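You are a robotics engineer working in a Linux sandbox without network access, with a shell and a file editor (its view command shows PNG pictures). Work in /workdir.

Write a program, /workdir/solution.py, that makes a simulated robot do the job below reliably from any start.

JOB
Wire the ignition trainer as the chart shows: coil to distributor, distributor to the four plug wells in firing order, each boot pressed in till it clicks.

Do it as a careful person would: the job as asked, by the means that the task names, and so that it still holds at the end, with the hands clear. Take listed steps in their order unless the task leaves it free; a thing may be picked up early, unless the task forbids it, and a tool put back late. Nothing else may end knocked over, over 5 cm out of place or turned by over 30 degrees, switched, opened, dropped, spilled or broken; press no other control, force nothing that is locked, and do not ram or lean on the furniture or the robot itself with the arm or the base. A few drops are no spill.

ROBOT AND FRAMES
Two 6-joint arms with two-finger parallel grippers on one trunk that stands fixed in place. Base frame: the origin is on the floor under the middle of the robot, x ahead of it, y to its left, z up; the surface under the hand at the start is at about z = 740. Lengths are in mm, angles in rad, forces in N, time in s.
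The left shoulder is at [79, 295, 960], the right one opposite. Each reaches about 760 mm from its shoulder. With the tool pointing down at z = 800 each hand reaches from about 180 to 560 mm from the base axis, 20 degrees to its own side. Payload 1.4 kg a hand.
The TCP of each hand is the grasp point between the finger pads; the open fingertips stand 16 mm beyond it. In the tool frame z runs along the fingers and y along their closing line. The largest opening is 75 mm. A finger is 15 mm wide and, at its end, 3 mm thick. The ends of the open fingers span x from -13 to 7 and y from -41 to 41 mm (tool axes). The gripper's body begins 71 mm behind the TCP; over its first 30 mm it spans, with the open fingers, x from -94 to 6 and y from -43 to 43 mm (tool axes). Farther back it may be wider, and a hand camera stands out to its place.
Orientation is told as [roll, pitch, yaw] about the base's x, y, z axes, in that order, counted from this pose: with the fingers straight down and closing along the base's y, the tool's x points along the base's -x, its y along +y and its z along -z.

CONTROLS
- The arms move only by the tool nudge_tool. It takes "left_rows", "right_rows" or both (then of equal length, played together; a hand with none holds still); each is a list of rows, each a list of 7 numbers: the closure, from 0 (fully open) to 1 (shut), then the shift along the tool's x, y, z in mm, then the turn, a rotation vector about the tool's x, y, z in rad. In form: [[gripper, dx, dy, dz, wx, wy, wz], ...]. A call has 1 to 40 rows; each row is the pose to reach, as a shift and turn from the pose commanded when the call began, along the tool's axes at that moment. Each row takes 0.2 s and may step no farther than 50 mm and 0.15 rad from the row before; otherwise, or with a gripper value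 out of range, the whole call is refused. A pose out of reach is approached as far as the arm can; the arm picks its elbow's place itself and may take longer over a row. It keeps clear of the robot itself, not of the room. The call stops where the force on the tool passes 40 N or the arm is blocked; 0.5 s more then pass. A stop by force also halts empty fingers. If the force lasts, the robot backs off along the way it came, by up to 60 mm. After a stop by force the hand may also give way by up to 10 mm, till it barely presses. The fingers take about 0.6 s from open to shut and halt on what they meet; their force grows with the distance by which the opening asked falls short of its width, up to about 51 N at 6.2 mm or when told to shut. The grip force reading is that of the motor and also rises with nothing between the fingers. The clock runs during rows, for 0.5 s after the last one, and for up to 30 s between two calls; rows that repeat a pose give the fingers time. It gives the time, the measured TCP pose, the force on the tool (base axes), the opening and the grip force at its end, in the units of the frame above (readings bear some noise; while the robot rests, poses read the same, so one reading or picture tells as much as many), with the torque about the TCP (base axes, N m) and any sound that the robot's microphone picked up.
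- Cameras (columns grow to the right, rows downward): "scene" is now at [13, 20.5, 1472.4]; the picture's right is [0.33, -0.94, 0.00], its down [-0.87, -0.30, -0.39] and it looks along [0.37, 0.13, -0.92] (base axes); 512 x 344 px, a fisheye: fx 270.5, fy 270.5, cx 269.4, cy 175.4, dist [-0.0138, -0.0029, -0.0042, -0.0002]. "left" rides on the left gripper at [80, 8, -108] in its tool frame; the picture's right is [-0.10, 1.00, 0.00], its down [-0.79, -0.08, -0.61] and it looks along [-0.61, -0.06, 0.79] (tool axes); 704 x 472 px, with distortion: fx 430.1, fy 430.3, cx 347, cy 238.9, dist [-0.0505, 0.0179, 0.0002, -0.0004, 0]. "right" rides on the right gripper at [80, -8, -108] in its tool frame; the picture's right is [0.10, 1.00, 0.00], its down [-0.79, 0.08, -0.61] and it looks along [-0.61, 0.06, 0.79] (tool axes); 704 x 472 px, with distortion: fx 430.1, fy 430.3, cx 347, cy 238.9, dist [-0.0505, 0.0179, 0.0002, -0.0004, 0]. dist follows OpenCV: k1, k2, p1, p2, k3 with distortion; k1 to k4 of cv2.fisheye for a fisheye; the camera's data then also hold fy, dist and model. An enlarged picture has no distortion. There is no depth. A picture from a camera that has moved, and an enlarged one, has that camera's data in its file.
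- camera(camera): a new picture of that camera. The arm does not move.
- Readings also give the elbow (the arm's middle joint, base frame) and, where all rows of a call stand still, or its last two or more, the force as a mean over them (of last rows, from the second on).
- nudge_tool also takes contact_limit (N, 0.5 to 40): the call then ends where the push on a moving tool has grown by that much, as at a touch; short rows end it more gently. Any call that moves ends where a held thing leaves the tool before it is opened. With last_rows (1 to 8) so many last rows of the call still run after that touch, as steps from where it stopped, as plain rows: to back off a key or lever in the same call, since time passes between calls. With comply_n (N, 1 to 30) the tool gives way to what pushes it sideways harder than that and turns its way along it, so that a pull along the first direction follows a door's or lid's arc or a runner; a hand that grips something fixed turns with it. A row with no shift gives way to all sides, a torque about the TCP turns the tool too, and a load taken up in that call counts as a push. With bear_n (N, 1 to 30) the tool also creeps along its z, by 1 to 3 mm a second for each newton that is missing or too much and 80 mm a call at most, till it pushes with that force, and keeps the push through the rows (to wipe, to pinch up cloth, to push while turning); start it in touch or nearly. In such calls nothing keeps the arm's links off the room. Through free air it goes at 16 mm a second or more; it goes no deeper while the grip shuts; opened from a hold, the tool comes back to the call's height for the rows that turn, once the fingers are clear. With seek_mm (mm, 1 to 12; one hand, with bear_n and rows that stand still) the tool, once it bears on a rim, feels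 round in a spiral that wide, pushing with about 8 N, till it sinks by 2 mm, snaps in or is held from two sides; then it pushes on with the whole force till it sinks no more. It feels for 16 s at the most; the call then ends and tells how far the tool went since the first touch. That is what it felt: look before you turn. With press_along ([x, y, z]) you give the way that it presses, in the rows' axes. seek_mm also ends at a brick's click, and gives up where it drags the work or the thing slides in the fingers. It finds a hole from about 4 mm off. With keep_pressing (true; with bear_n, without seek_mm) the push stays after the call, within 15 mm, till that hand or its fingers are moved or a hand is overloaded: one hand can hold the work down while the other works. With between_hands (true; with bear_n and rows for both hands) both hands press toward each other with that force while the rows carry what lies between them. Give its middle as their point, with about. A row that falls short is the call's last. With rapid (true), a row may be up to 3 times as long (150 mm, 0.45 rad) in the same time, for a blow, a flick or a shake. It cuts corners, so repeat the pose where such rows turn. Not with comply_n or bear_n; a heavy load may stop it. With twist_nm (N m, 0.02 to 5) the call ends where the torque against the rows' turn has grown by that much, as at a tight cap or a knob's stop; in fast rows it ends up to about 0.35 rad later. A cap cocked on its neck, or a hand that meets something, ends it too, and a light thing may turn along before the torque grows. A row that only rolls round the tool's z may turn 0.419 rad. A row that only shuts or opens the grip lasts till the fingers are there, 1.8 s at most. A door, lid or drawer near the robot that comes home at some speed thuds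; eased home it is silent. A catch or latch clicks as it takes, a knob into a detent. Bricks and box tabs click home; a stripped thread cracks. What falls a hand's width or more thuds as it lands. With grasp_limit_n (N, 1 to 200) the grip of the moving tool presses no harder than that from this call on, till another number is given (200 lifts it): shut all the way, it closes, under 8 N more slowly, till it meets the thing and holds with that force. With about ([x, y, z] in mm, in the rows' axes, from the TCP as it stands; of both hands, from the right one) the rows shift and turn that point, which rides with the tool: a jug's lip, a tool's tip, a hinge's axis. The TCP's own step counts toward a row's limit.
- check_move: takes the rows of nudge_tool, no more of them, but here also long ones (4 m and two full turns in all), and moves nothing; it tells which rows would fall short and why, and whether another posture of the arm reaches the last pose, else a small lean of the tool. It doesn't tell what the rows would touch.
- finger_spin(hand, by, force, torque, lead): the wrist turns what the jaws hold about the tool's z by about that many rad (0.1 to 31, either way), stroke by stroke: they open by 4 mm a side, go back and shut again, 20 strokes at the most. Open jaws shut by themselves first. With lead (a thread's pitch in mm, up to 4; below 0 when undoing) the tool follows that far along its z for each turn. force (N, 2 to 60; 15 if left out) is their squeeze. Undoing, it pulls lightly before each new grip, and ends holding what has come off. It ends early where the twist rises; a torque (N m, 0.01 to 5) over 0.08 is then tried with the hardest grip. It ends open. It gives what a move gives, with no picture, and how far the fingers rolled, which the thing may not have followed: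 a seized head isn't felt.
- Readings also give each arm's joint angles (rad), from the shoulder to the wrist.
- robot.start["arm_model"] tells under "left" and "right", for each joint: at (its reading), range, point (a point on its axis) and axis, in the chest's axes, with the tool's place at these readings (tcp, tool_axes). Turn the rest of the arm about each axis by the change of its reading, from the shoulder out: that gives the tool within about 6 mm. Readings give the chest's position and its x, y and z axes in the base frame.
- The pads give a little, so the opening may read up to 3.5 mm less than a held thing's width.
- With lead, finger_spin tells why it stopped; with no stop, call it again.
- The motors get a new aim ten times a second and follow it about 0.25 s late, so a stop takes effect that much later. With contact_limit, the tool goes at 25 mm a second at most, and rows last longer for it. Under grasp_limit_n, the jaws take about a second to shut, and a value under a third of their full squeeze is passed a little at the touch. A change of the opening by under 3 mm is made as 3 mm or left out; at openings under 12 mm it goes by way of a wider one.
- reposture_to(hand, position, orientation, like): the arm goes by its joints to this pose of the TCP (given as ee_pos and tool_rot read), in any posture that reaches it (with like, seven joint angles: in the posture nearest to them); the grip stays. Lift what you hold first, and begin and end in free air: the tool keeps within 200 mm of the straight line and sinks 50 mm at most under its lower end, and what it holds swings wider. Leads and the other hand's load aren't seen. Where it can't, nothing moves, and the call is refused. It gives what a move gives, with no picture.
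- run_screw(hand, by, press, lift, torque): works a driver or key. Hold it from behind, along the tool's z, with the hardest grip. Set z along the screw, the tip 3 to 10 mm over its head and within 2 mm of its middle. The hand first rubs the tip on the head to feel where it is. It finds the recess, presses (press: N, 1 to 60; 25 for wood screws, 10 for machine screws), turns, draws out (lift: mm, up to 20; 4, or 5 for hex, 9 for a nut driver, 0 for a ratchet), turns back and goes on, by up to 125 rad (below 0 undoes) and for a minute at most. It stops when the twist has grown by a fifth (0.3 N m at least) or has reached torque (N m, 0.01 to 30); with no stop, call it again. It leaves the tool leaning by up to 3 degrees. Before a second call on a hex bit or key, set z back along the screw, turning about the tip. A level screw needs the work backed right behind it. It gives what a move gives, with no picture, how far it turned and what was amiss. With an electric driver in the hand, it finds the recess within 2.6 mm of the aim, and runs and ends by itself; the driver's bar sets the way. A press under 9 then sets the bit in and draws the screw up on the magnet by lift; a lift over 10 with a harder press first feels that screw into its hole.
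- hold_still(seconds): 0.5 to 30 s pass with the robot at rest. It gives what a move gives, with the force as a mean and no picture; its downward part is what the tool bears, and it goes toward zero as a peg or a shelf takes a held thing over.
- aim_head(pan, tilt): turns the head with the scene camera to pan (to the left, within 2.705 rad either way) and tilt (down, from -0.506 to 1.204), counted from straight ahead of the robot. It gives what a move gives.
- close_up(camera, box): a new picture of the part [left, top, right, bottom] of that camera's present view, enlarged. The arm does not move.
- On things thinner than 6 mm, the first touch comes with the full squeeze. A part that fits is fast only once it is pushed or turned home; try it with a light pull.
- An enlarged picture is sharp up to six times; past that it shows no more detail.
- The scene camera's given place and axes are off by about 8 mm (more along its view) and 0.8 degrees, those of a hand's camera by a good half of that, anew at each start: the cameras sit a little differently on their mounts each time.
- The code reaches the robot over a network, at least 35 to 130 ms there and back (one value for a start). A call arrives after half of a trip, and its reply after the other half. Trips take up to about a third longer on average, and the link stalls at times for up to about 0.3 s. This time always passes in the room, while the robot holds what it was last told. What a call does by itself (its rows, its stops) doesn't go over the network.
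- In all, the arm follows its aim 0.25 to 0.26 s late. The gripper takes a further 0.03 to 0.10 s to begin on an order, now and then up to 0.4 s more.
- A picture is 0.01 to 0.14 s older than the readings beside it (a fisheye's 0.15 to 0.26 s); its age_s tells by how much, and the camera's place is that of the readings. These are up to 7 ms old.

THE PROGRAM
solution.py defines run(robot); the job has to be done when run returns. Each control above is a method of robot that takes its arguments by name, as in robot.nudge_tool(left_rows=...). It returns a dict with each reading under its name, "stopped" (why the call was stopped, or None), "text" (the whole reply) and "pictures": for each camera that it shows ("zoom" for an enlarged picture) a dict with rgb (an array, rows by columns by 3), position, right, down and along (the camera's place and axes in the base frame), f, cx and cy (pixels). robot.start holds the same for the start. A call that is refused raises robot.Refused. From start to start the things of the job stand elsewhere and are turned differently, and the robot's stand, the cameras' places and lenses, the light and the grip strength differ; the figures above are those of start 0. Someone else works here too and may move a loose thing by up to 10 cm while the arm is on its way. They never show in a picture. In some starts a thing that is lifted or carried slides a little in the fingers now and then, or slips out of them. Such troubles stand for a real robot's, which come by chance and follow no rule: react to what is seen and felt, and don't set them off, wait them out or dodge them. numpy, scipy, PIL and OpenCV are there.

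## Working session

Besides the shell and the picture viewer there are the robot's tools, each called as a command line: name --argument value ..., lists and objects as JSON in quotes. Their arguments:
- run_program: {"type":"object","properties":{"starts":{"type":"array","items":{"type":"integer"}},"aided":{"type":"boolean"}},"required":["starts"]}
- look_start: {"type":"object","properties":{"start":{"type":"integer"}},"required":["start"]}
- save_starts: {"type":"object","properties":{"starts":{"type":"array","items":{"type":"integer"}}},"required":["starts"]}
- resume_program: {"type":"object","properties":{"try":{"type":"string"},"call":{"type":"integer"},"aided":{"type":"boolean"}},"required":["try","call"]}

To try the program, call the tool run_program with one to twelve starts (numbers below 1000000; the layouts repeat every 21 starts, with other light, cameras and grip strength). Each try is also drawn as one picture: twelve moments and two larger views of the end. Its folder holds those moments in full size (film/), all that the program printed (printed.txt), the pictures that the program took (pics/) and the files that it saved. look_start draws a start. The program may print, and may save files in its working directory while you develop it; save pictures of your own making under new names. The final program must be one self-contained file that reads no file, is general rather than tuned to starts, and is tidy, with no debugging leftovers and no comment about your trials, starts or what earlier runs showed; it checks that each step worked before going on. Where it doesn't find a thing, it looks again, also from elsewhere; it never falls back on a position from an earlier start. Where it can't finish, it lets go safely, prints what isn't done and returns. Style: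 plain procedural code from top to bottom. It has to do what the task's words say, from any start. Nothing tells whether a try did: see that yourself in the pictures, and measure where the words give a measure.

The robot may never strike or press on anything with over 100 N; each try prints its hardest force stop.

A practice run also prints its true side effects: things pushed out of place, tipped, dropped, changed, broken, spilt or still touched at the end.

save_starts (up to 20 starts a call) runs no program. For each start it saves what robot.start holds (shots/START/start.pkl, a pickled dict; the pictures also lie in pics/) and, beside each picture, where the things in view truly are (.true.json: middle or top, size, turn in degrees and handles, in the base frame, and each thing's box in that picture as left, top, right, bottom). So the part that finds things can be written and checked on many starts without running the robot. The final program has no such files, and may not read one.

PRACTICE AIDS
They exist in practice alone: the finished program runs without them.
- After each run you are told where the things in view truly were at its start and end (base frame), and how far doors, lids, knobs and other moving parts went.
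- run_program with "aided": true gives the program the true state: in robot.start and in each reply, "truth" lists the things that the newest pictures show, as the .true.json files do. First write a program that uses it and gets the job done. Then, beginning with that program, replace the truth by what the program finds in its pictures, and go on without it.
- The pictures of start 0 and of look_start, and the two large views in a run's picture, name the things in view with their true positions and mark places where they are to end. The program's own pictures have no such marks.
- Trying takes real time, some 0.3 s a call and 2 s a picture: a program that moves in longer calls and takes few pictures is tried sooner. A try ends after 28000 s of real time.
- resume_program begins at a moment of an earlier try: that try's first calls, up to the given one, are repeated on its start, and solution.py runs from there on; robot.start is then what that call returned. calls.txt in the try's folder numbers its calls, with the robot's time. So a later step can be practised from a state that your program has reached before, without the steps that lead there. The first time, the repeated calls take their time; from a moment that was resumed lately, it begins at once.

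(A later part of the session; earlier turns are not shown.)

View /workdir/v/m.png

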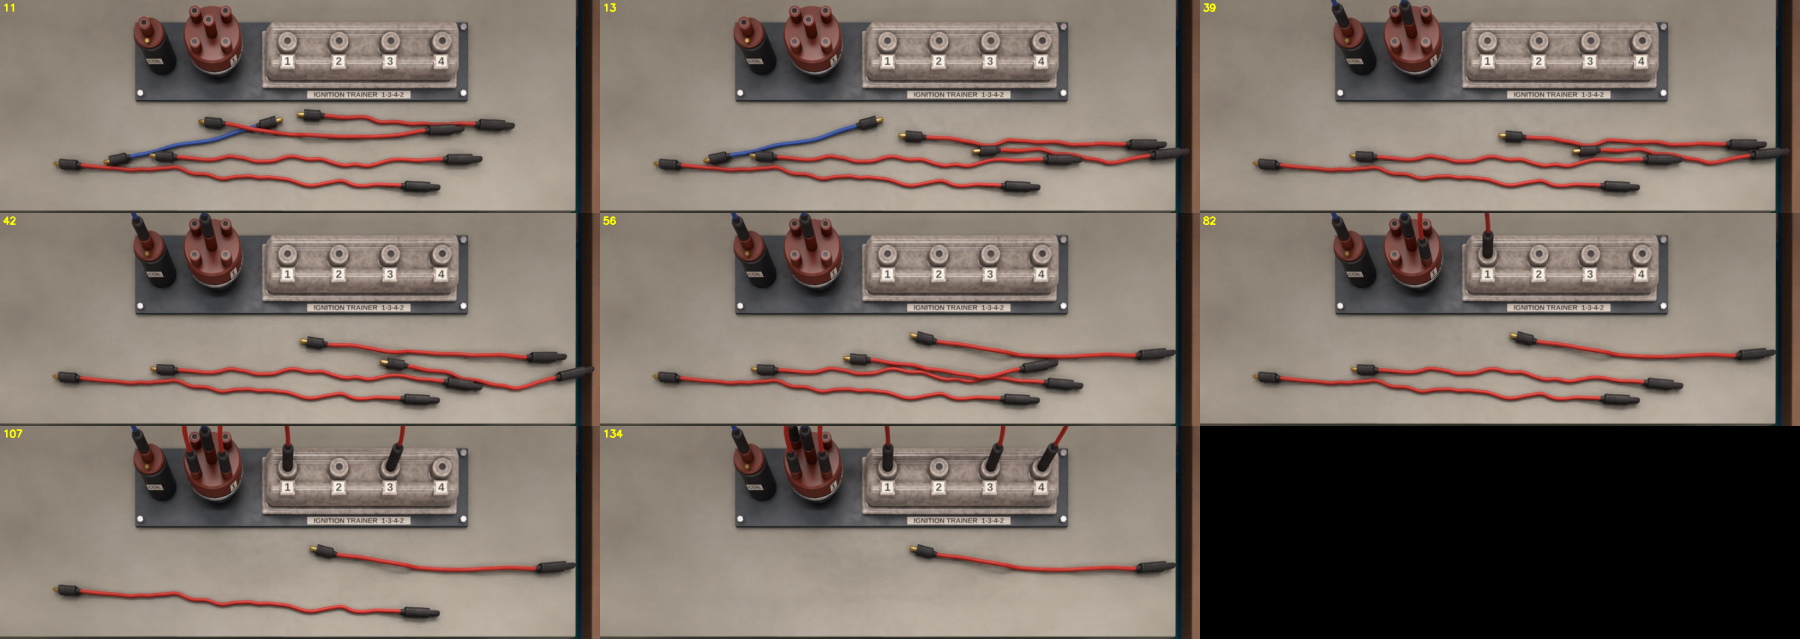

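```bash
cd /workdir && ls parts && wc -l parts/* && cat parts/60_take*
```

```text
10_base.py
20_cams.py
25_hand.py
30_trainer.py
35_boots.py
40_motion.py
50_setup.py
55_look.py
60_take.py
70_plug.py
80_job.py
   167 parts/10_base.py
   194 parts/20_cams.py
   106 parts/25_hand.py
   116 parts/30_trainer.py
   120 parts/35_boots.py
   316 parts/40_motion.py
    74 parts/50_setup.py
   176 parts/55_look.py
   290 parts/60_take.py
   250 parts/70_plug.py
   277 parts/80_job.py
  2086 total


# ---------------------------------------------------------------- taking a boot

# The angle between the fingers and a boot. Its tip then is in the hand camera's view, and its cord
# passes the fingers' slides.
GRIP_SLANT, HANGING_SLANT = 1.07, 1.17
GRIP_BACK = {"short": 30.0, "long": 39.0, "cord": 110.0}  # from the tip to where the fingers hold
GRIP_DEPTH = 9.0  # of the boot's axis beyond the TCP
STAND_OFF = 65.0


def grip_pose(boot, approach, slant, by_cord=False):
    """The tool's pose on a boot or its cord, for one or many directions (square to the boot) from which it comes.

    With a slant below zero the hand is turned round, its camera on the side of the cord."""
    z = np.cos(slant) * boot.axis + abs(np.sin(slant)) * approach
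    x = np.sin(slant) * boot.axis - np.sign(slant) * np.cos(slant) * approach
    back, depth = (GRIP_BACK["cord"], 4.0) if by_cord else (GRIP_BACK[boot.kind], GRIP_DEPTH)
    return boot.tip - back * boot.axis - depth * z, np.stack([x, np.cross(z, x), z], -1)


def in_fingers(boot, p, R):
    """The boot in the frame of a tool that shuts on it at this pose."""
    return new_boot(boot.kind, boot.colour, (boot.tip - p) @ R * (1, 0, 1), unit(boot.axis @ R * (1, 0, 1)))


def plan_grip(job, hand, boot, liked, slants):
    """The cost, approach and slant of the best way to take a boot, near the approach that is liked."""
    swings, plans = np.linspace(-np.pi, np.pi, 36, endpoint=False), []
    approaches = about(boot.axis, swings) @ across(liked, boot.axis)
    for slant in slants:
        p, R = grip_pose(boot, approaches, slant)
        q, room = reach(job, hand, p - np.array([0, 0.5, 1])[:, None, None] * STAND_OFF * R[..., 2], R[None])
        table, other = room_around(job, hand, q, 31)
        cords = room_around(job, hand, q, 31, wide=True)[1].min(0)
        room, table, other = room.min(0), table.min(0), other.min(0)
        costs = (np.abs(swings) + 2 * abs(slant - slants[0]) + 8 * np.clip(0.15 - room, 0, 1)
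                 + 0.4 * np.clip(1 - table, 0, 99) + 0.1 * np.clip(15 - other, 0, 99)
                 + 0.5 * np.clip(7 - other, 0, 99) + 0.05 * np.clip(5 - cords, 0, 99))
        costs[(room < 0.03) | (table < -11) | (other < -2)] = np.inf
        plans.append((costs.min(), approaches[costs.argmin()], slant))
    return min(plans, key=lambda plan: plan[0])


def boot_picture(job, hand):
    return tinted(hand_camera(hand, hand_picture(job, hand), job.arms[hand].errors))


def close_on(job, hand, boot, approach, slant, deeper=0.0, by_cord=False):
    """Go in from the stand-off and shut the fingers on the boot, or on the cord behind it."""
    p, R = grip_pose(boot, across(approach, boot.axis), slant, by_cord)
    least, most = (2, 9) if by_cord else (7.5, 19)
    settle(job, hand, p - 26 * R[:, 2], R, 1.5, 2)
    glide(job, hand, p + deeper * R[:, 2], R, 5, free=False)
    at, axes = tool_pose(job, hand)
    log("at grip", (at - p) @ R, turn_of(R.T @ axes))
    set_fingers(job, hand, 0)
    log("opening", opening_of(job, hand), job.reply[hand + "_finger_force"])
    if not least < opening_of(job, hand) < most:
        set_fingers(job, hand, opening_of(job, hand) + 30)
        glide(job, hand, p - STAND_OFF * R[:, 2], R)
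        raise Trouble(f"the {hand} hand has missed a boot")
    arm = job.arms[hand]
    arm.held, arm.least_opening, arm.failures = in_fingers(boot, at, axes), least, 0


def measure_held(job, hand, pictures, afresh):
    """Measure how the boot lies in the hand: afresh, or where it can have moved by little."""
    arm = job.arms[hand]
    cams = [placed(picture, *mount(hand, arm.errors)) for picture in pictures]
    spread = np.array([6, 1.5, 7, 0.15, 0.05, 0.08] if afresh else [1.5, 0.7, 1.5, 0.05, 0.03, 0.02])
    held = fit_held(cams, arm.held, np.clip(1 - opening_of(job, hand) / 16, 0, 1), spread)
    log("held", hand, held.merit, held.tip, np.degrees(np.arctan2(held.axis[0], held.axis[2])), held.axis[1], held.narrowed, opening_of(job, hand), keep=(cams[0], held) if afresh else None)
    if held.merit < 0.4:
        raise Trouble(f"the boot is not seen in the {hand} hand")
    arm.held = held


def held_pictures(job, hand, whole):
    """An enlarged picture of the held boot's tip, after a whole one if that is asked for."""
    held = job.arms[hand].held
    return [hand_picture(job, hand, around) for around in [None] * whole + [held.tip + (16 - BOOTS[held.kind][0]) * held.axis]]


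def without_boot(job, hand, picture):
    held, cam = job.arms[hand].held, placed(picture, *mount(hand, job.arms[hand].errors))
    nose, radius, length = BOOTS[held.kind]
    parts = [np.vstack([arc(held.tip - back * held.axis, r, ANY, RING, Y, np.cross(held.axis, Y))[:, 0] for back in ends])
             for r, ends in ((radius, (0, nose)), (BOOT_RADIUS, (nose, length)))]
    return dict(picture, hidden=picture["hidden"] | blotted(cam, parts, 7))


def well_held(job, hand):
    """Measure the held boot, and tell whether it lies in the fingers so that it can be plugged in."""
    try:
        measure_held(job, hand, held_pictures(job, hand, True), afresh=True)
    except Trouble:
        return False
    held = job.arms[hand].held
    grip = held.tip[0] / held.axis[0]
    depth, behind = held.tip[2] - grip * held.axis[2], grip - GRIP_BACK[held.kind]
    log("grip", hand, depth, behind)
    return -12 < depth < 19 and -8 < behind < 15 and 0.8 < np.arccos(held.axis[2]) < 1.3


def take_lying(job, hand, boot, approach, slant):
    p, R = grip_pose(boot, approach, slant)
    set_fingers(job, hand, 31)
    travel(job, hand, p - STAND_OFF * R[:, 2], R)
    cam = boot_picture(job, hand)
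    seen = fit_boot([cam], boot, np.array([6, 6, 4, 0.07, 0.07, 0.08]))
    log("lying", hand, seen.merit, seen.tip - boot.tip, seen.axis, boot.axis, keep=(cam, seen))
    if seen.merit < 0.4:
        raise Trouble("a boot is no longer where it was")
    close_on(job, hand, seen, approach, slant)
    at, axes = tool_pose(job, hand)
    glide(job, hand, at + 50 * UP, axes)


# ---------------------------------------------------------------- holding a lead up

HOIST_PITCH = 0.45  # by which the held boot points down
# How the free boot hangs then. For a cord's length: how far its back is beside and below the held
# boot's back, and how it leans.
HANGING = np.array([(240, 190, 127, 0.5), (280, 187, 186, 0.3), (370, 175, 286, 0.12), (490, 155, 419, 0.03),
                    (590, 140, 520, 0.0)])


def held_boot(job, hand):
    """The boot that a hand holds, in the world."""
    (p, R), held = tool_pose(job, hand), job.arms[hand].held
    return new_boot(held.kind, held.colour, p + R @ held.tip, R @ held.axis)


def holding_axes(held, axis, approach):
    """The tool's axes at which the held boot has this axis, the fingers coming along approach."""
    inward = across(UP, held.axis)
    return (np.stack(np.broadcast_arrays(axis, approach, np.cross(axis, approach)), -1)
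            @ np.array([held.axis, inward, np.cross(held.axis, inward)]))


def plan_hoist(job, hand, place, side):
    """The best way to hold the lead so that the back of its free boot hangs at the place, the hand to this side.

    Gives the cost, the tool's pose and that boot's axis."""
    arm, swings, plans = job.arms[hand], np.arange(-2.4, 2.5, 0.15), []
    aside, below, lean = (np.interp(LEADS[arm.lead][0], HANGING[:, 0], column) for column in HANGING.T[1:])
    for bearing in np.arange(0.3, 2.6, 0.2):
        outward = heading(side * bearing)
        axis = np.cos(HOIST_PITCH) * outward - np.sin(HOIST_PITCH) * UP
        R = holding_axes(arm.held, axis, about(axis, swings) @ across(-UP, axis))
        p = place + aside * outward + below * UP - R @ arm.held.back
        q, room = reach(job, hand, p, R)
        costs = (2 * abs(bearing - 1.45) + 0.3 * np.abs(swings) + 6 * np.clip(0.25 - room, 0, 9) + 20 * (room < 0.04)
                 + 0.03 * np.clip(40 - np.minimum(*room_around(job, hand, q, wide=True)), 0, 999))
        plans.append((costs.min(), p[costs.argmin()], R[costs.argmin()], -np.sin(lean) * outward - np.cos(lean) * UP))
    return min(plans, key=lambda plan: plan[0])


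def hoist(job, hand, places, side):
    """Hold the lead up with its free boot at the first of the places that suits the arm. Gives that boot's axis."""
    plans = [plan_hoist(job, hand, np.array(place), side) for place in places]
    _, p, R, axis = plans[np.argmin([plan[0] + 0.6 * rank for rank, plan in enumerate(plans)])]
    log("hoist", _, p, axis, R[:, 2], reach(job, hand, p, R)[1])
    haul(job, hand, p, R, 24)
    return axis


def spot_boot(cam, expected, spread):
    """The boot in a hand picture that is most like the expected one, within about spread (mm) of it."""
    depth, dice = (expected.back - cam["position"]) @ cam["along"], np.random.default_rng(0)
    pixels = cord_ends(cam, expected.colour, int(9 * cam["f"] / depth), 3)
    pixels = pixels[size(pixels - project(cam, expected.back)) < 1.2 * spread * cam["f"] / depth]
    if not len(pixels):
        return None
    sights = ray(cam, pixels[dice.integers(len(pixels), size=30000)])
    ranges = size(expected.back - cam["position"]) + spread * dice.uniform(-1, 1, (len(sights), 1))
    axes = unit(expected.axis + 0.25 * dice.standard_normal(sights.shape))
    tips = cam["position"] + ranges * sights + BOOTS[expected.kind][2] * axes
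    best = boot_merit([cam], new_boot(expected.kind, expected.colour, tips, axes)).argmax()
    sideways = across(axes[best], sights[best])
    axis = unit(sideways + sights[best] * (expected.axis @ sights[best]) / size(np.cross(expected.axis, sights[best])))
    boot = fit_boot([cam], new_boot(expected.kind, expected.colour, tips[best], axis), np.r_[[8.0] * 3, [0.1] * 3])
    log("spot", boot.merit, boot.back - expected.back, boot.axis, keep=(cam, boot))
    return boot if boot.merit > 0.45 else None


def look_at(job, hand, point, azimuth, distance):
    """Bring the hand to where its camera sees the point from the side, from near this azimuth."""
    options = [(abs(swing) + abs(tilt - 0.95), tool_axes(azimuth + swing, tilt))
               for swing in np.arange(-0.6, 0.61, 0.15) for tilt in (0.5, 0.75, 0.95)]
    costs, R = (np.array(part) for part in zip(*options))
    p = point - R @ (mount(hand, job.arms[hand].errors)[0] + distance * unit([-0.45, 0, 0.89]))
    q, room = reach(job, hand, p, R)
    costs += 10 * np.clip(0.12 - room, 0, 9) + 0.05 * np.clip(30 - np.minimum(*room_around(job, hand, q)), 0, 999)
    travel(job, hand, p[costs.argmin()], R[costs.argmin()])


def take_hanging(job, hand, boot, by_cord=False):
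    """Take a boot that hangs in the air, coming along the table's edge with nothing dark behind it."""
    cost, approach, slant = plan_grip(job, hand, boot, heading(-1.6 * SIDE[hand]), (HANGING_SLANT,))
    if not np.isfinite(cost):
        raise Trouble("a hanging boot is out of reach")
    p, R = grip_pose(boot, approach, slant)
    travel(job, hand, p - STAND_OFF * R[:, 2], R)
    sightings = []
    for _ in range(12):
        seen = spot_boot(boot_picture(job, hand), boot, 45)
        if not seen:
            raise Trouble("a hanging boot was lost from view")
        sightings.append(seen)
        tips = np.array([each.tip for each in sightings[-3:]])
        swing = size(tips - tips.mean(0)).max()
        log("hanging", swing, job.reply["time"])
        if swing < 2.5 and len(sightings) == 3:
            break
        if swing >= 2.5:
            sightings = []
        job.reply = ask(job, job.robot.hold_still, seconds=0.5 if sightings else min(1 + swing, 12))
    else:
        raise Trouble("a hanging boot does not come to rest")
    boot = new_boot(boot.kind, boot.colour, tips.mean(0), unit(sum(each.axis for each in sightings)))
    log("final", boot.back, boot.axis)
    close_on(job, hand, boot, approach, slant + 0.1 * by_cord, -3, by_cord)


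def let_go(job, hand, distance=STAND_OFF, opening=30):
    job.arms[hand].held = None
    set_fingers(job, hand, opening)
    p, R = tool_pose(job, hand)
    glide(job, hand, p - distance * R[:, 2], R)


RUN_IN = 70.0  # by which a lead is dragged straight as it is laid down


def owner_of(lead, boot, hand):
    """The hand that is to plug in a boot of this lead; this hand, if either will do."""
    return hand if boot.kind == boot_for(sockets_of(lead)[hand])[0] else OTHER[hand]


def plan_laying(job, hand, held, lead):
    """The best way to lay a lead out straight in front of the trainer, clear of those that are wired before it.

    Gives the cost, the tool's pose as it lets go, and the direction from there to the free end."""
    length, owner, order = LEADS[lead][0], owner_of(lead, held, hand), leads_left(job)
    s = SIDE[owner]
    x, y, angle = np.array(list(itertools.product(range(-210, -100, 15), range(-570, 340, 30),
                                                  np.linspace(-0.24, 0.24, 9)))).T
    backs = to_world(job.site, np.c_[x, y, 0 * x + TABLE + BOOT_RADIUS + 5])
    angle = angle + job.site.yaw + s * np.pi / 2
    lines = backs[:, None] - heading(angle)[:, None] * np.linspace(-60, length + 60 + RUN_IN, 24)[:, None]
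    outside = np.maximum(np.abs(to_trainer(job.site, lines)[..., :2] - (-150, -125)) - (45, 505), 0)
    costs = (0.15 * size(outside).max(1) + np.abs(lines[:, 12, 1]) / 300 + np.abs(x + 150) * length / 25000
             + 0.03 * np.clip(-390 - s * lines[:, -1, 1], 0, 999))
    for other, way in job.lying.items():
        if other != lead and other in order:
            weight = 12 if other == order[0] else 4 if order.index(other) < order.index(lead) else 1.5
            costs += weight * np.clip((38 - cKDTree(way.places).query(lines)[0].min(1)) / 22, 0, 1)
    k, bend, swing = np.array(list(itertools.product(range(len(x)), np.arange(0, 1.7, 0.4), (-0.4, 0, 0.4)))).T
    k = k.astype(int)
    axes = heading(angle[k] + s * bend)
    boots = new_boot(held.kind, held.colour, backs[k] + BOOTS[held.kind][2] * axes, axes)
    R = holding_axes(held, axes, np.sin(swing)[:, None] * np.cross(UP, axes) - np.cos(swing)[:, None] * UP)
    p = boots.tip - R @ held.tip
    (q, room), (_, grip_room) = reach(job, hand, p, R), reach(job, owner, *grip_pose(boots, -UP, GRIP_SLANT))
    costs = (costs[k] + 5 * bend + 2 * np.abs(swing) + 30 * np.clip(0.2 - np.minimum(room, grip_room), 0, 9)
             + 30 * (room < 0.06) + 0.15 * np.clip(-215 - to_trainer(job.site, boots.tip)[:, 0], 0, 999))
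    best = np.argsort(costs)[:300]
    table, other = room_around(job, hand, q[best], 30)
    costs = costs[best] + 0.2 * np.clip(15 - other, 0, 99) + 0.4 * np.clip(-table, 0, 99)
    best = best[costs.argmin()]
    return costs.min(), p[best], R[best], -heading(angle[k[best]])


def lay_down(job, hand):
    """Let the held lead's free end down on the table, drag it straight and let go of it."""
    held, lead = job.arms[hand].held, job.arms[hand].lead
    s = SIDE[owner_of(lead, held, hand)]
    _, p, R, way = plan_laying(job, hand, held, lead)
    x, y, _z = p + R @ held.back + (LEADS[lead][0] + RUN_IN) * way
    log("lay", _, to_trainer(job.site, p + R @ held.back), way, R @ held.axis, R[:, 2])
    hoist(job, hand, [(x, s * (max(s * y, -330) + nearer), 820) for nearer in (0, 30, 90, 160, 240)], s)
    at, axes = tool_pose(job, hand)
    haul(job, hand, at - 50 * UP, axes, 16)
    haul(job, hand, p + 25 * UP, R, 16)
    glide(job, hand, p, R, 10, free=False)
    let_go(job, hand)
    job.lying[lead] = SimpleNamespace(places=p + np.arange(-40, LEADS[lead][0] + 80, 10)[:, None] * way)
```

```bash
cd /workdir && cat parts/80_job*; cat full.sh build.sh devlog.py
```

```text
# ---------------------------------------------------------------- the job

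def sockets_of(lead):
    return dict(zip(SIDE, LEADS[lead][1:]))


def leads_left(job):
    return [lead for lead in LEADS if not job.seated.issuperset(LEADS[lead][1:])]


def clutter(view, boot):
    """How much lies over a boot or where the fingers come down beside it, from 0 to about 1."""
    def share(names, alongs, asides):
        along, aside = np.array(list(itertools.product(alongs, asides)), float).T[:, :, None]
        pixels = project(view, grip + along * boot.axis + aside * unit(np.cross(UP, boot.axis)))
        return np.max([sample(view[name], pixels[None]) for name in names], 0).mean()

    grip = boot.tip - GRIP_BACK[boot.kind] * boot.axis
    return (2 * share(("red", "blue", "rubber"), np.arange(-16, 13, 2), (-20, -17, -14, 14, 17, 20))
            + 2 * share(("red", "blue"), np.arange(-10, 26, 2), (-6, 0, 6)))


def pick_up(job, lead, view, boots, to_wire):
    """Take from the table the end of the lead that is surest and lies freest, to wire it or to move it.

    Where no grip will do for wiring, it is taken so that it can be laid down for a better one.
    Gives the hand and the boot."""
    options, fit_slants = [], (GRIP_SLANT, GRIP_SLANT + 0.1, GRIP_SLANT - 0.07)
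    for boot, hand, slants in itertools.product([boot for boot in boots if boot.odds[lead] > 0.15],
                                                [hand for hand in SIDE if not job.arms[hand].held],
                                                (fit_slants, (np.pi / 2,), (-np.pi / 2, -1.3, -1.1))):
        cost, *grip = plan_grip(job, hand, boot, -UP, slants)
        if np.isfinite(cost):
            sound = (to_wire and owner_of(lead, boot, hand) == hand and slants is fit_slants
                     and (lead, hand) != (PASSED_ON, "left"))
            if not sound:
                cost += 7 + (slants[0] < 0) + plan_laying(job, hand, in_fingers(boot, *grip_pose(boot, *grip)), lead)[0]
            if lead in job.lying and len(job.lying[lead].dips):
                cost -= size(boot.tip - job.lying[lead].dips).min() / 60
            # A grip on the table is the truer one, and the towers leave less room than the wells.
            cost += (6 * clutter(view, boot) - 10 * np.log(boot.odds[lead]) - 4 * np.log(boot.merit) + (hand == "right")
                     + 3 * sum(size(place - boot.tip) < 12 for place in job.tried))
            log("option", hand, boot.kind, boot.tip, grip[1], cost, boot.odds[lead], boot.merit, clutter(view, boot))
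            options.append((cost, hand, boot, grip, sound))
    if not options:
        look_anew(job)
        raise Trouble(f"no end of {lead} was found within reach")
    _, hand, boot, grip, sound = min(options, key=lambda option: option[0])
    vars(job.arms[hand]).update(lead=lead, odds=boot.odds[lead], sound=sound)
    job.tried.append(boot.tip)
    take_lying(job, hand, boot, *grip)
    job.lying.pop(lead, None)
    return hand, boot


def take_first_end(job, lead):
    """Pick the lead up, unless another, which lies on it or near its sockets, has to be laid aside first.

    Of two leads that are twisted together, each hand takes one, at opposite ends."""
    view, boots = survey(job)
    mouths = np.array([mouth_of(job, socket) for socket in LEADS[lead][1:]])
    blocking = [other for other, way in job.lying.items()
                if np.any((way.places[:, 2] > 770) & (size(way.places - mouths[:, None]) < 90))]
    top, *twisted = uppermost(job.lying, (blocking + [lead])[0]) if job.laid < MOST_LAID else [lead]
    hand, first = pick_up(job, top, view, boots, top == lead)
    for other in twisted:
        ends = [boot for boot in boots if boot.odds[other] * first.odds[top] > 0.8 and size(boot.tip - first.tip) > 300]
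        try:
            if ends:
                pick_up(job, other, view, ends, other == lead)
        except Trouble:
            job.laid += 1
            let_go(job, hand)
            raise


def lay_aside(job, hand):
    """Lay down the lead in this hand; if the other hand holds a second one, first draw the two apart."""
    job.laid += 1
    if job.arms[OTHER[hand]].held:
        for each in (OTHER[hand], hand):
            hoist(job, each, [(job.site.origin[0] - 170, SIDE[each] * y, 880) for y in (400, 340, 280)], SIDE[each])
    else:
        park(job, OTHER[hand])
    lay_down(job, hand)


def take_other_end(job, lead, holder):
    """Hold the lead up by one end, and take the end that hangs down with the free hand."""
    hand, place = OTHER[holder], np.array([0.5 * job.site.origin[0] + 85, 0, 870])
    set_fingers(job, hand, 65)
    park(job, hand)
    axis = hoist(job, holder, [place], SIDE[holder])
    if not well_held(job, holder):
        job.arms[holder].sound = False
        raise Trouble(f"the {holder} hand holds its boot badly")
    look_at(job, hand, place + 25 * axis, SIDE[holder] * 1.65, 260)
    kind, colour = boot_for(sockets_of(lead)[hand])
    # How low the end hangs tells the leads apart; that of a lead which is known may hang higher, as a bent cord's does.
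    highest = 130 if job.arms[holder].odds > 0.9 else 50
    for wait, spread in ((5, 80), (3, 130), (3, 130)):
        job.reply = ask(job, job.robot.hold_still, seconds=wait)
        boot = spot_boot(boot_picture(job, hand), new_boot(kind, colour, place + BOOTS[kind][2] * axis, axis), spread)
        if boot and -50 < boot.back[2] - place[2] < highest:
            break
    else:
        alike = [other for other in leads_left(job) if boot_for(LEADS[other][1])[1] == colour]
        job.arms[holder].lead, job.arms[holder].sound = max(alike, key=LEADS.get), False
        raise Trouble(f"no boot hangs where the free end of {lead} should")
    vars(job.arms[hand]).update(lead=lead, odds=1.0, sound=True)
    take_hanging(job, hand, boot, by_cord=lead == PASSED_ON)
    if lead != PASSED_ON and not well_held(job, hand):
        let_go(job, hand)
        raise Trouble(f"the {hand} hand has taken its boot badly")


def pass_on(job):
    """Let the right hand take the boot that the left one holds by its cord."""
    set_fingers(job, "right", 45)
    carry(job, {"left": ready_pose(job, "left", LEADS[PASSED_ON][1])})
    take_hanging(job, "right", held_boot(job, "left"))
    log(keep=scene_picture(job, mouth_of(job, "well 1") + 60 * UP, 110))
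    if opening_of(job, "right") > 11.8 or not well_held(job, "right"):
        let_go(job, "right")
        raise Trouble("the right hand has taken the boot badly from the left one")
    let_go(job, "left")
    park(job, "left")


def wire(job, sockets):
    """Bring the held ends before their sockets, plug in the first of them and let go of it."""
    poses = {hand: ready_pose(job, hand, socket) for hand, socket in sockets.items()}
    carry(job, poses)
    hand, socket = next(iter(sockets.items()))
    if job.arms[hand].failures > 1 or not well_held(job, hand):
        carry(job, {holder: (p - 40 * X - 50 * UP, R) for holder, (p, R) in poses.items()})
        let_go(job, hand)
        raise Trouble(f"the {hand} hand has to take its boot anew")
    checkpoint(job, "front" + socket.replace(" ", ""))
    plug(job, hand, socket)
    job.laid = 0
    log(keep=scene_picture(job, mouth_of(job, "well 1") + 60 * UP, 110))
    let_go(job, hand, 40, 23)
    withdraw(job, hand)


def unplug(job, lead, socket):
    """Take a seated boot out again, to lift the lead whose other end has been lost."""
    hand = "left" if socket == LEADS[lead][1] and lead != PASSED_ON else "right"
    (kind, colour), way = boot_for(socket), way_into(job, socket)
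    boot = new_boot(kind, colour, mouth_of(job, socket) - BOOTS[kind][0] * UP, -UP)
    p, R = grip_pose(boot, way, HANGING_SLANT)
    check_sockets(job)
    if socket not in job.seated:
        return
    set_fingers(job, hand, 26)
    travel(job, hand, p - 40 * R[:, 2] + entry_of(job, socket, 30), R)
    job.arms[hand].socket = socket
    glide(job, hand, p - 40 * R[:, 2], R)
    close_on(job, hand, boot, way, HANGING_SLANT)
    vars(job.arms[hand]).update(lead=lead, odds=1.0, sound=socket == sockets_of(lead)[hand])
    try:
        pull_out(job, hand, socket)
    except Trouble:
        let_go(job, hand, 40, 23)
        raise


def advance(job):
    """Take the next step, by what the hands hold and what is plugged in."""
    holders = [hand for hand in SIDE if job.arms[hand].held]
    lead = ([job.arms[hand].lead for hand in holders if job.arms[hand].sound] + leads_left(job))[0]
    sockets = sockets_of(lead)
    empty = [socket for socket in (sockets["right"], sockets["left"]) if socket not in job.seated]
    aside = [hand for hand in holders if not job.arms[hand].sound]
    log("STEP", lead, holders, job.reply["time"])
    if not holders and len(empty) == 2:
        checkpoint(job, "begin" + lead[-1] + str(_N[0]))
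        take_first_end(job, lead)
    elif not holders:
        unplug(job, lead, *job.seated.intersection(sockets.values()))
    elif aside:
        lay_aside(job, max(aside, key=lambda hand: job.arms[hand].lead != lead))
    elif len(holders) < len(empty):
        take_other_end(job, lead, holders[0])
    elif len(holders) == 2 and len(empty) == 2:
        wire(job, dict(zip(("right", "left"), empty)))
    elif lead == PASSED_ON and "left" in holders:
        pass_on(job)
    else:
        wire(job, {holders[0]: empty[0]})


def prepare(job):
    """Find the trainer, and calibrate the arms on it."""
    for hand in SIDE:
        park(job, hand)
    look_anew(job)
    for hand in SIDE:
        if not job.arms[hand].calibration:
            calibrate(job, hand)
            park(job, hand)
    checkpoint(job, "cal")


def free_fingers(job, hand):
    """Open a hand that has lost its boot and draw it back, since it may have shut on the cord."""
    arm = job.arms[hand]
    if arm.closure == 1 and not arm.held:
        let_go(job, hand, 40, 23 if arm.socket else 40)


def next_step(job):
    """Prepare, or else go on with the wiring; after the last boot, look at them all."""
    if not all(arm.calibration for arm in job.arms.values()):
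        prepare(job)
    for hand in SIDE:
        free_fingers(job, hand)
        withdraw(job, hand)
    if "pop" in job.heard:
        check_sockets(job)
    advance(job)
    if not leads_left(job):
        clear_hands(job)
        check_sockets(job)


def attempt(job, step, *arguments):
    """Take a step and tell whether it has worked. A fit to a picture that degenerates raises a ValueError.

    If the robot's body was in the way, the next attempt gives it a wider berth."""
    job.cramped = False
    try:
        step(job, *arguments)
    except (Trouble, ValueError, job.robot.Refused) as trouble:
        print(f"Setback: {trouble}.")
        job.berth = job.berth + 7 if job.cramped else 0.0
        log("TROUBLE", trouble, keep=scene_picture(job))
        if isinstance(trouble, ValueError): log(__import__("traceback").format_exc()[-900:])
        return False
    job.berth = 0.0
    return True


def put_down(job, hand):
    """Bring what the hand holds to the table, unless the other hand holds it too."""
    arm, other = job.arms[hand], job.arms[OTHER[hand]]
    withdraw(job, hand)
    if job.seated.intersection(LEADS[arm.lead][1:]):
        p, R = tool_pose(job, hand)
        travel(job, hand, np.array([job.site.origin[0] - 170, p[1], TABLE + 70]), R)
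    elif not (other.held and other.lead == arm.lead):
        lay_down(job, hand)


def clear_hands(job):
    """Empty the hands, the lower one first, and take them out of the way."""
    for hand in sorted(SIDE, key=lambda hand: tool_pose(job, hand)[0][2]):
        for step in (put_down, let_go):
            if job.arms[hand].held:
                attempt(job, step, hand)
        attempt(job, free_fingers, hand)
        if job.arms[hand].socket:
            attempt(job, withdraw, hand)
        attempt(job, park, hand)


def do_job(job):
    setbacks = dict.fromkeys(LEADS, 0)
    while leads_left(job) and max(setbacks.values()) <= PATIENCE:
        lead = leads_left(job)[0]
        setbacks[lead] += not attempt(job, next_step)
    clear_hands(job)
    if job.site: log("END", job.reply["time"], job.heard, keep=[scene_picture(job, to_world(job.site, (0, y, 840))) for y in (30, -160, -350)])
    print(f"Not done: {', '.join(leads_left(job))}." if leads_left(job) else "All five leads are plugged in.")
#!/bin/sh
cat > tail.py <<EOT
def main(robot):
    do_job(new_job(_Spy(robot)))
EOT
./build.sh tail.py; python -m py_compile solution.py
#!/bin/sh
# build.sh tail.py : dev build
cat parts/[0-9]*.py devlog.py $1 > solution.py


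import sys as _sys, pickle as _pickle, time as _time
_sys.path.insert(0,'/workdir')
np.set_printoptions(precision=2,suppress=True,linewidth=200)
_LOG=open('log.txt','w'); _N=[0]; _JOB=[None]
def _strip(o):
    if isinstance(o,dict): return {k:_strip(v) for k,v in o.items() if k not in('smooth','tones')}
    if isinstance(o,(list,tuple)): return [_strip(v) for v in o]
    return o
def log(*a,keep=None):
    tag=''
    if keep is not None:
        tag=f'[k{len(_KEPT)}]'; _pickle.dump(_strip(keep),open(f'k{len(_KEPT)}.pkl','wb')); _KEPT.append(0)
    print(f'{_N[0]:4d}',*[round(float(v),2) if isinstance(v,(float,np.floating)) else v for v in a],tag,file=_LOG,flush=True)
_KEPT=[]
class _Spy:
    def __init__(s,r): s._r=r; s.start=r.start; s.Refused=r.Refused
    def __getattr__(s,n):
        def f(**k):
            _N[0]+=1; r=getattr(s._r,n)(**k)
            if 'left_ee_pos' in r:
                ex=[l for l in r['text'].split('\n') if not l.startswith(('left_','right_','chest','head','time','left joints allow','right joints allow','stops so far'))]
                if ex or r['stopped']: log('  !',n,r['stopped'],ex)
            return r
        return f
def checkpoint(job,name):
    d={k:v for k,v in vars(job).items() if k not in('robot','head_poses')}; _pickle.dump((_N[0],_strip(d)),open(f'cp_{name}.pkl','wb')); log('CHECKPOINT',name)
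def restore(robot,path):
    n,d=_pickle.load(open(path,'rb')); _N[0]=n; j=new_job(robot); d.pop('reply')
    for h in SIDE: d['arms'][h]=SimpleNamespace(**{**vars(j.arms[h]),**vars(d['arms'][h])})
    vars(j).update(d); j.seated=set(j.seated); return j
def run(robot):
    import traceback
    try: main(robot)
    except Exception: log(traceback.format_exc()[-900:]); print('EXCEPTION')
def truth(job,pat='boot',cam='scene'):
    r=job.robot.camera(camera=cam); T=r.get('truth') or []
    T=T.get('things',T) if isinstance(T,dict) else T
    return [t for t in T if pat in t['name']]
def where(job,hand,socket,tag):
    b=held_boot(job,hand); way=way_into(job,socket); d=b.tip-mouth_of(job,socket)
    log(' ',socket,tag,np.array([d@way,d@np.cross(UP,way),d[2]]),'tilt',np.degrees([b.axis@way,b.axis@np.cross(UP,way)]).round(1),'wind',np.round(1000*(job.arms[hand].aim-readings(job,hand))).astype(int),'droop',np.round(1000*job.arms[hand].slack[:,0]).astype(int),round(job.reply['time']))
```

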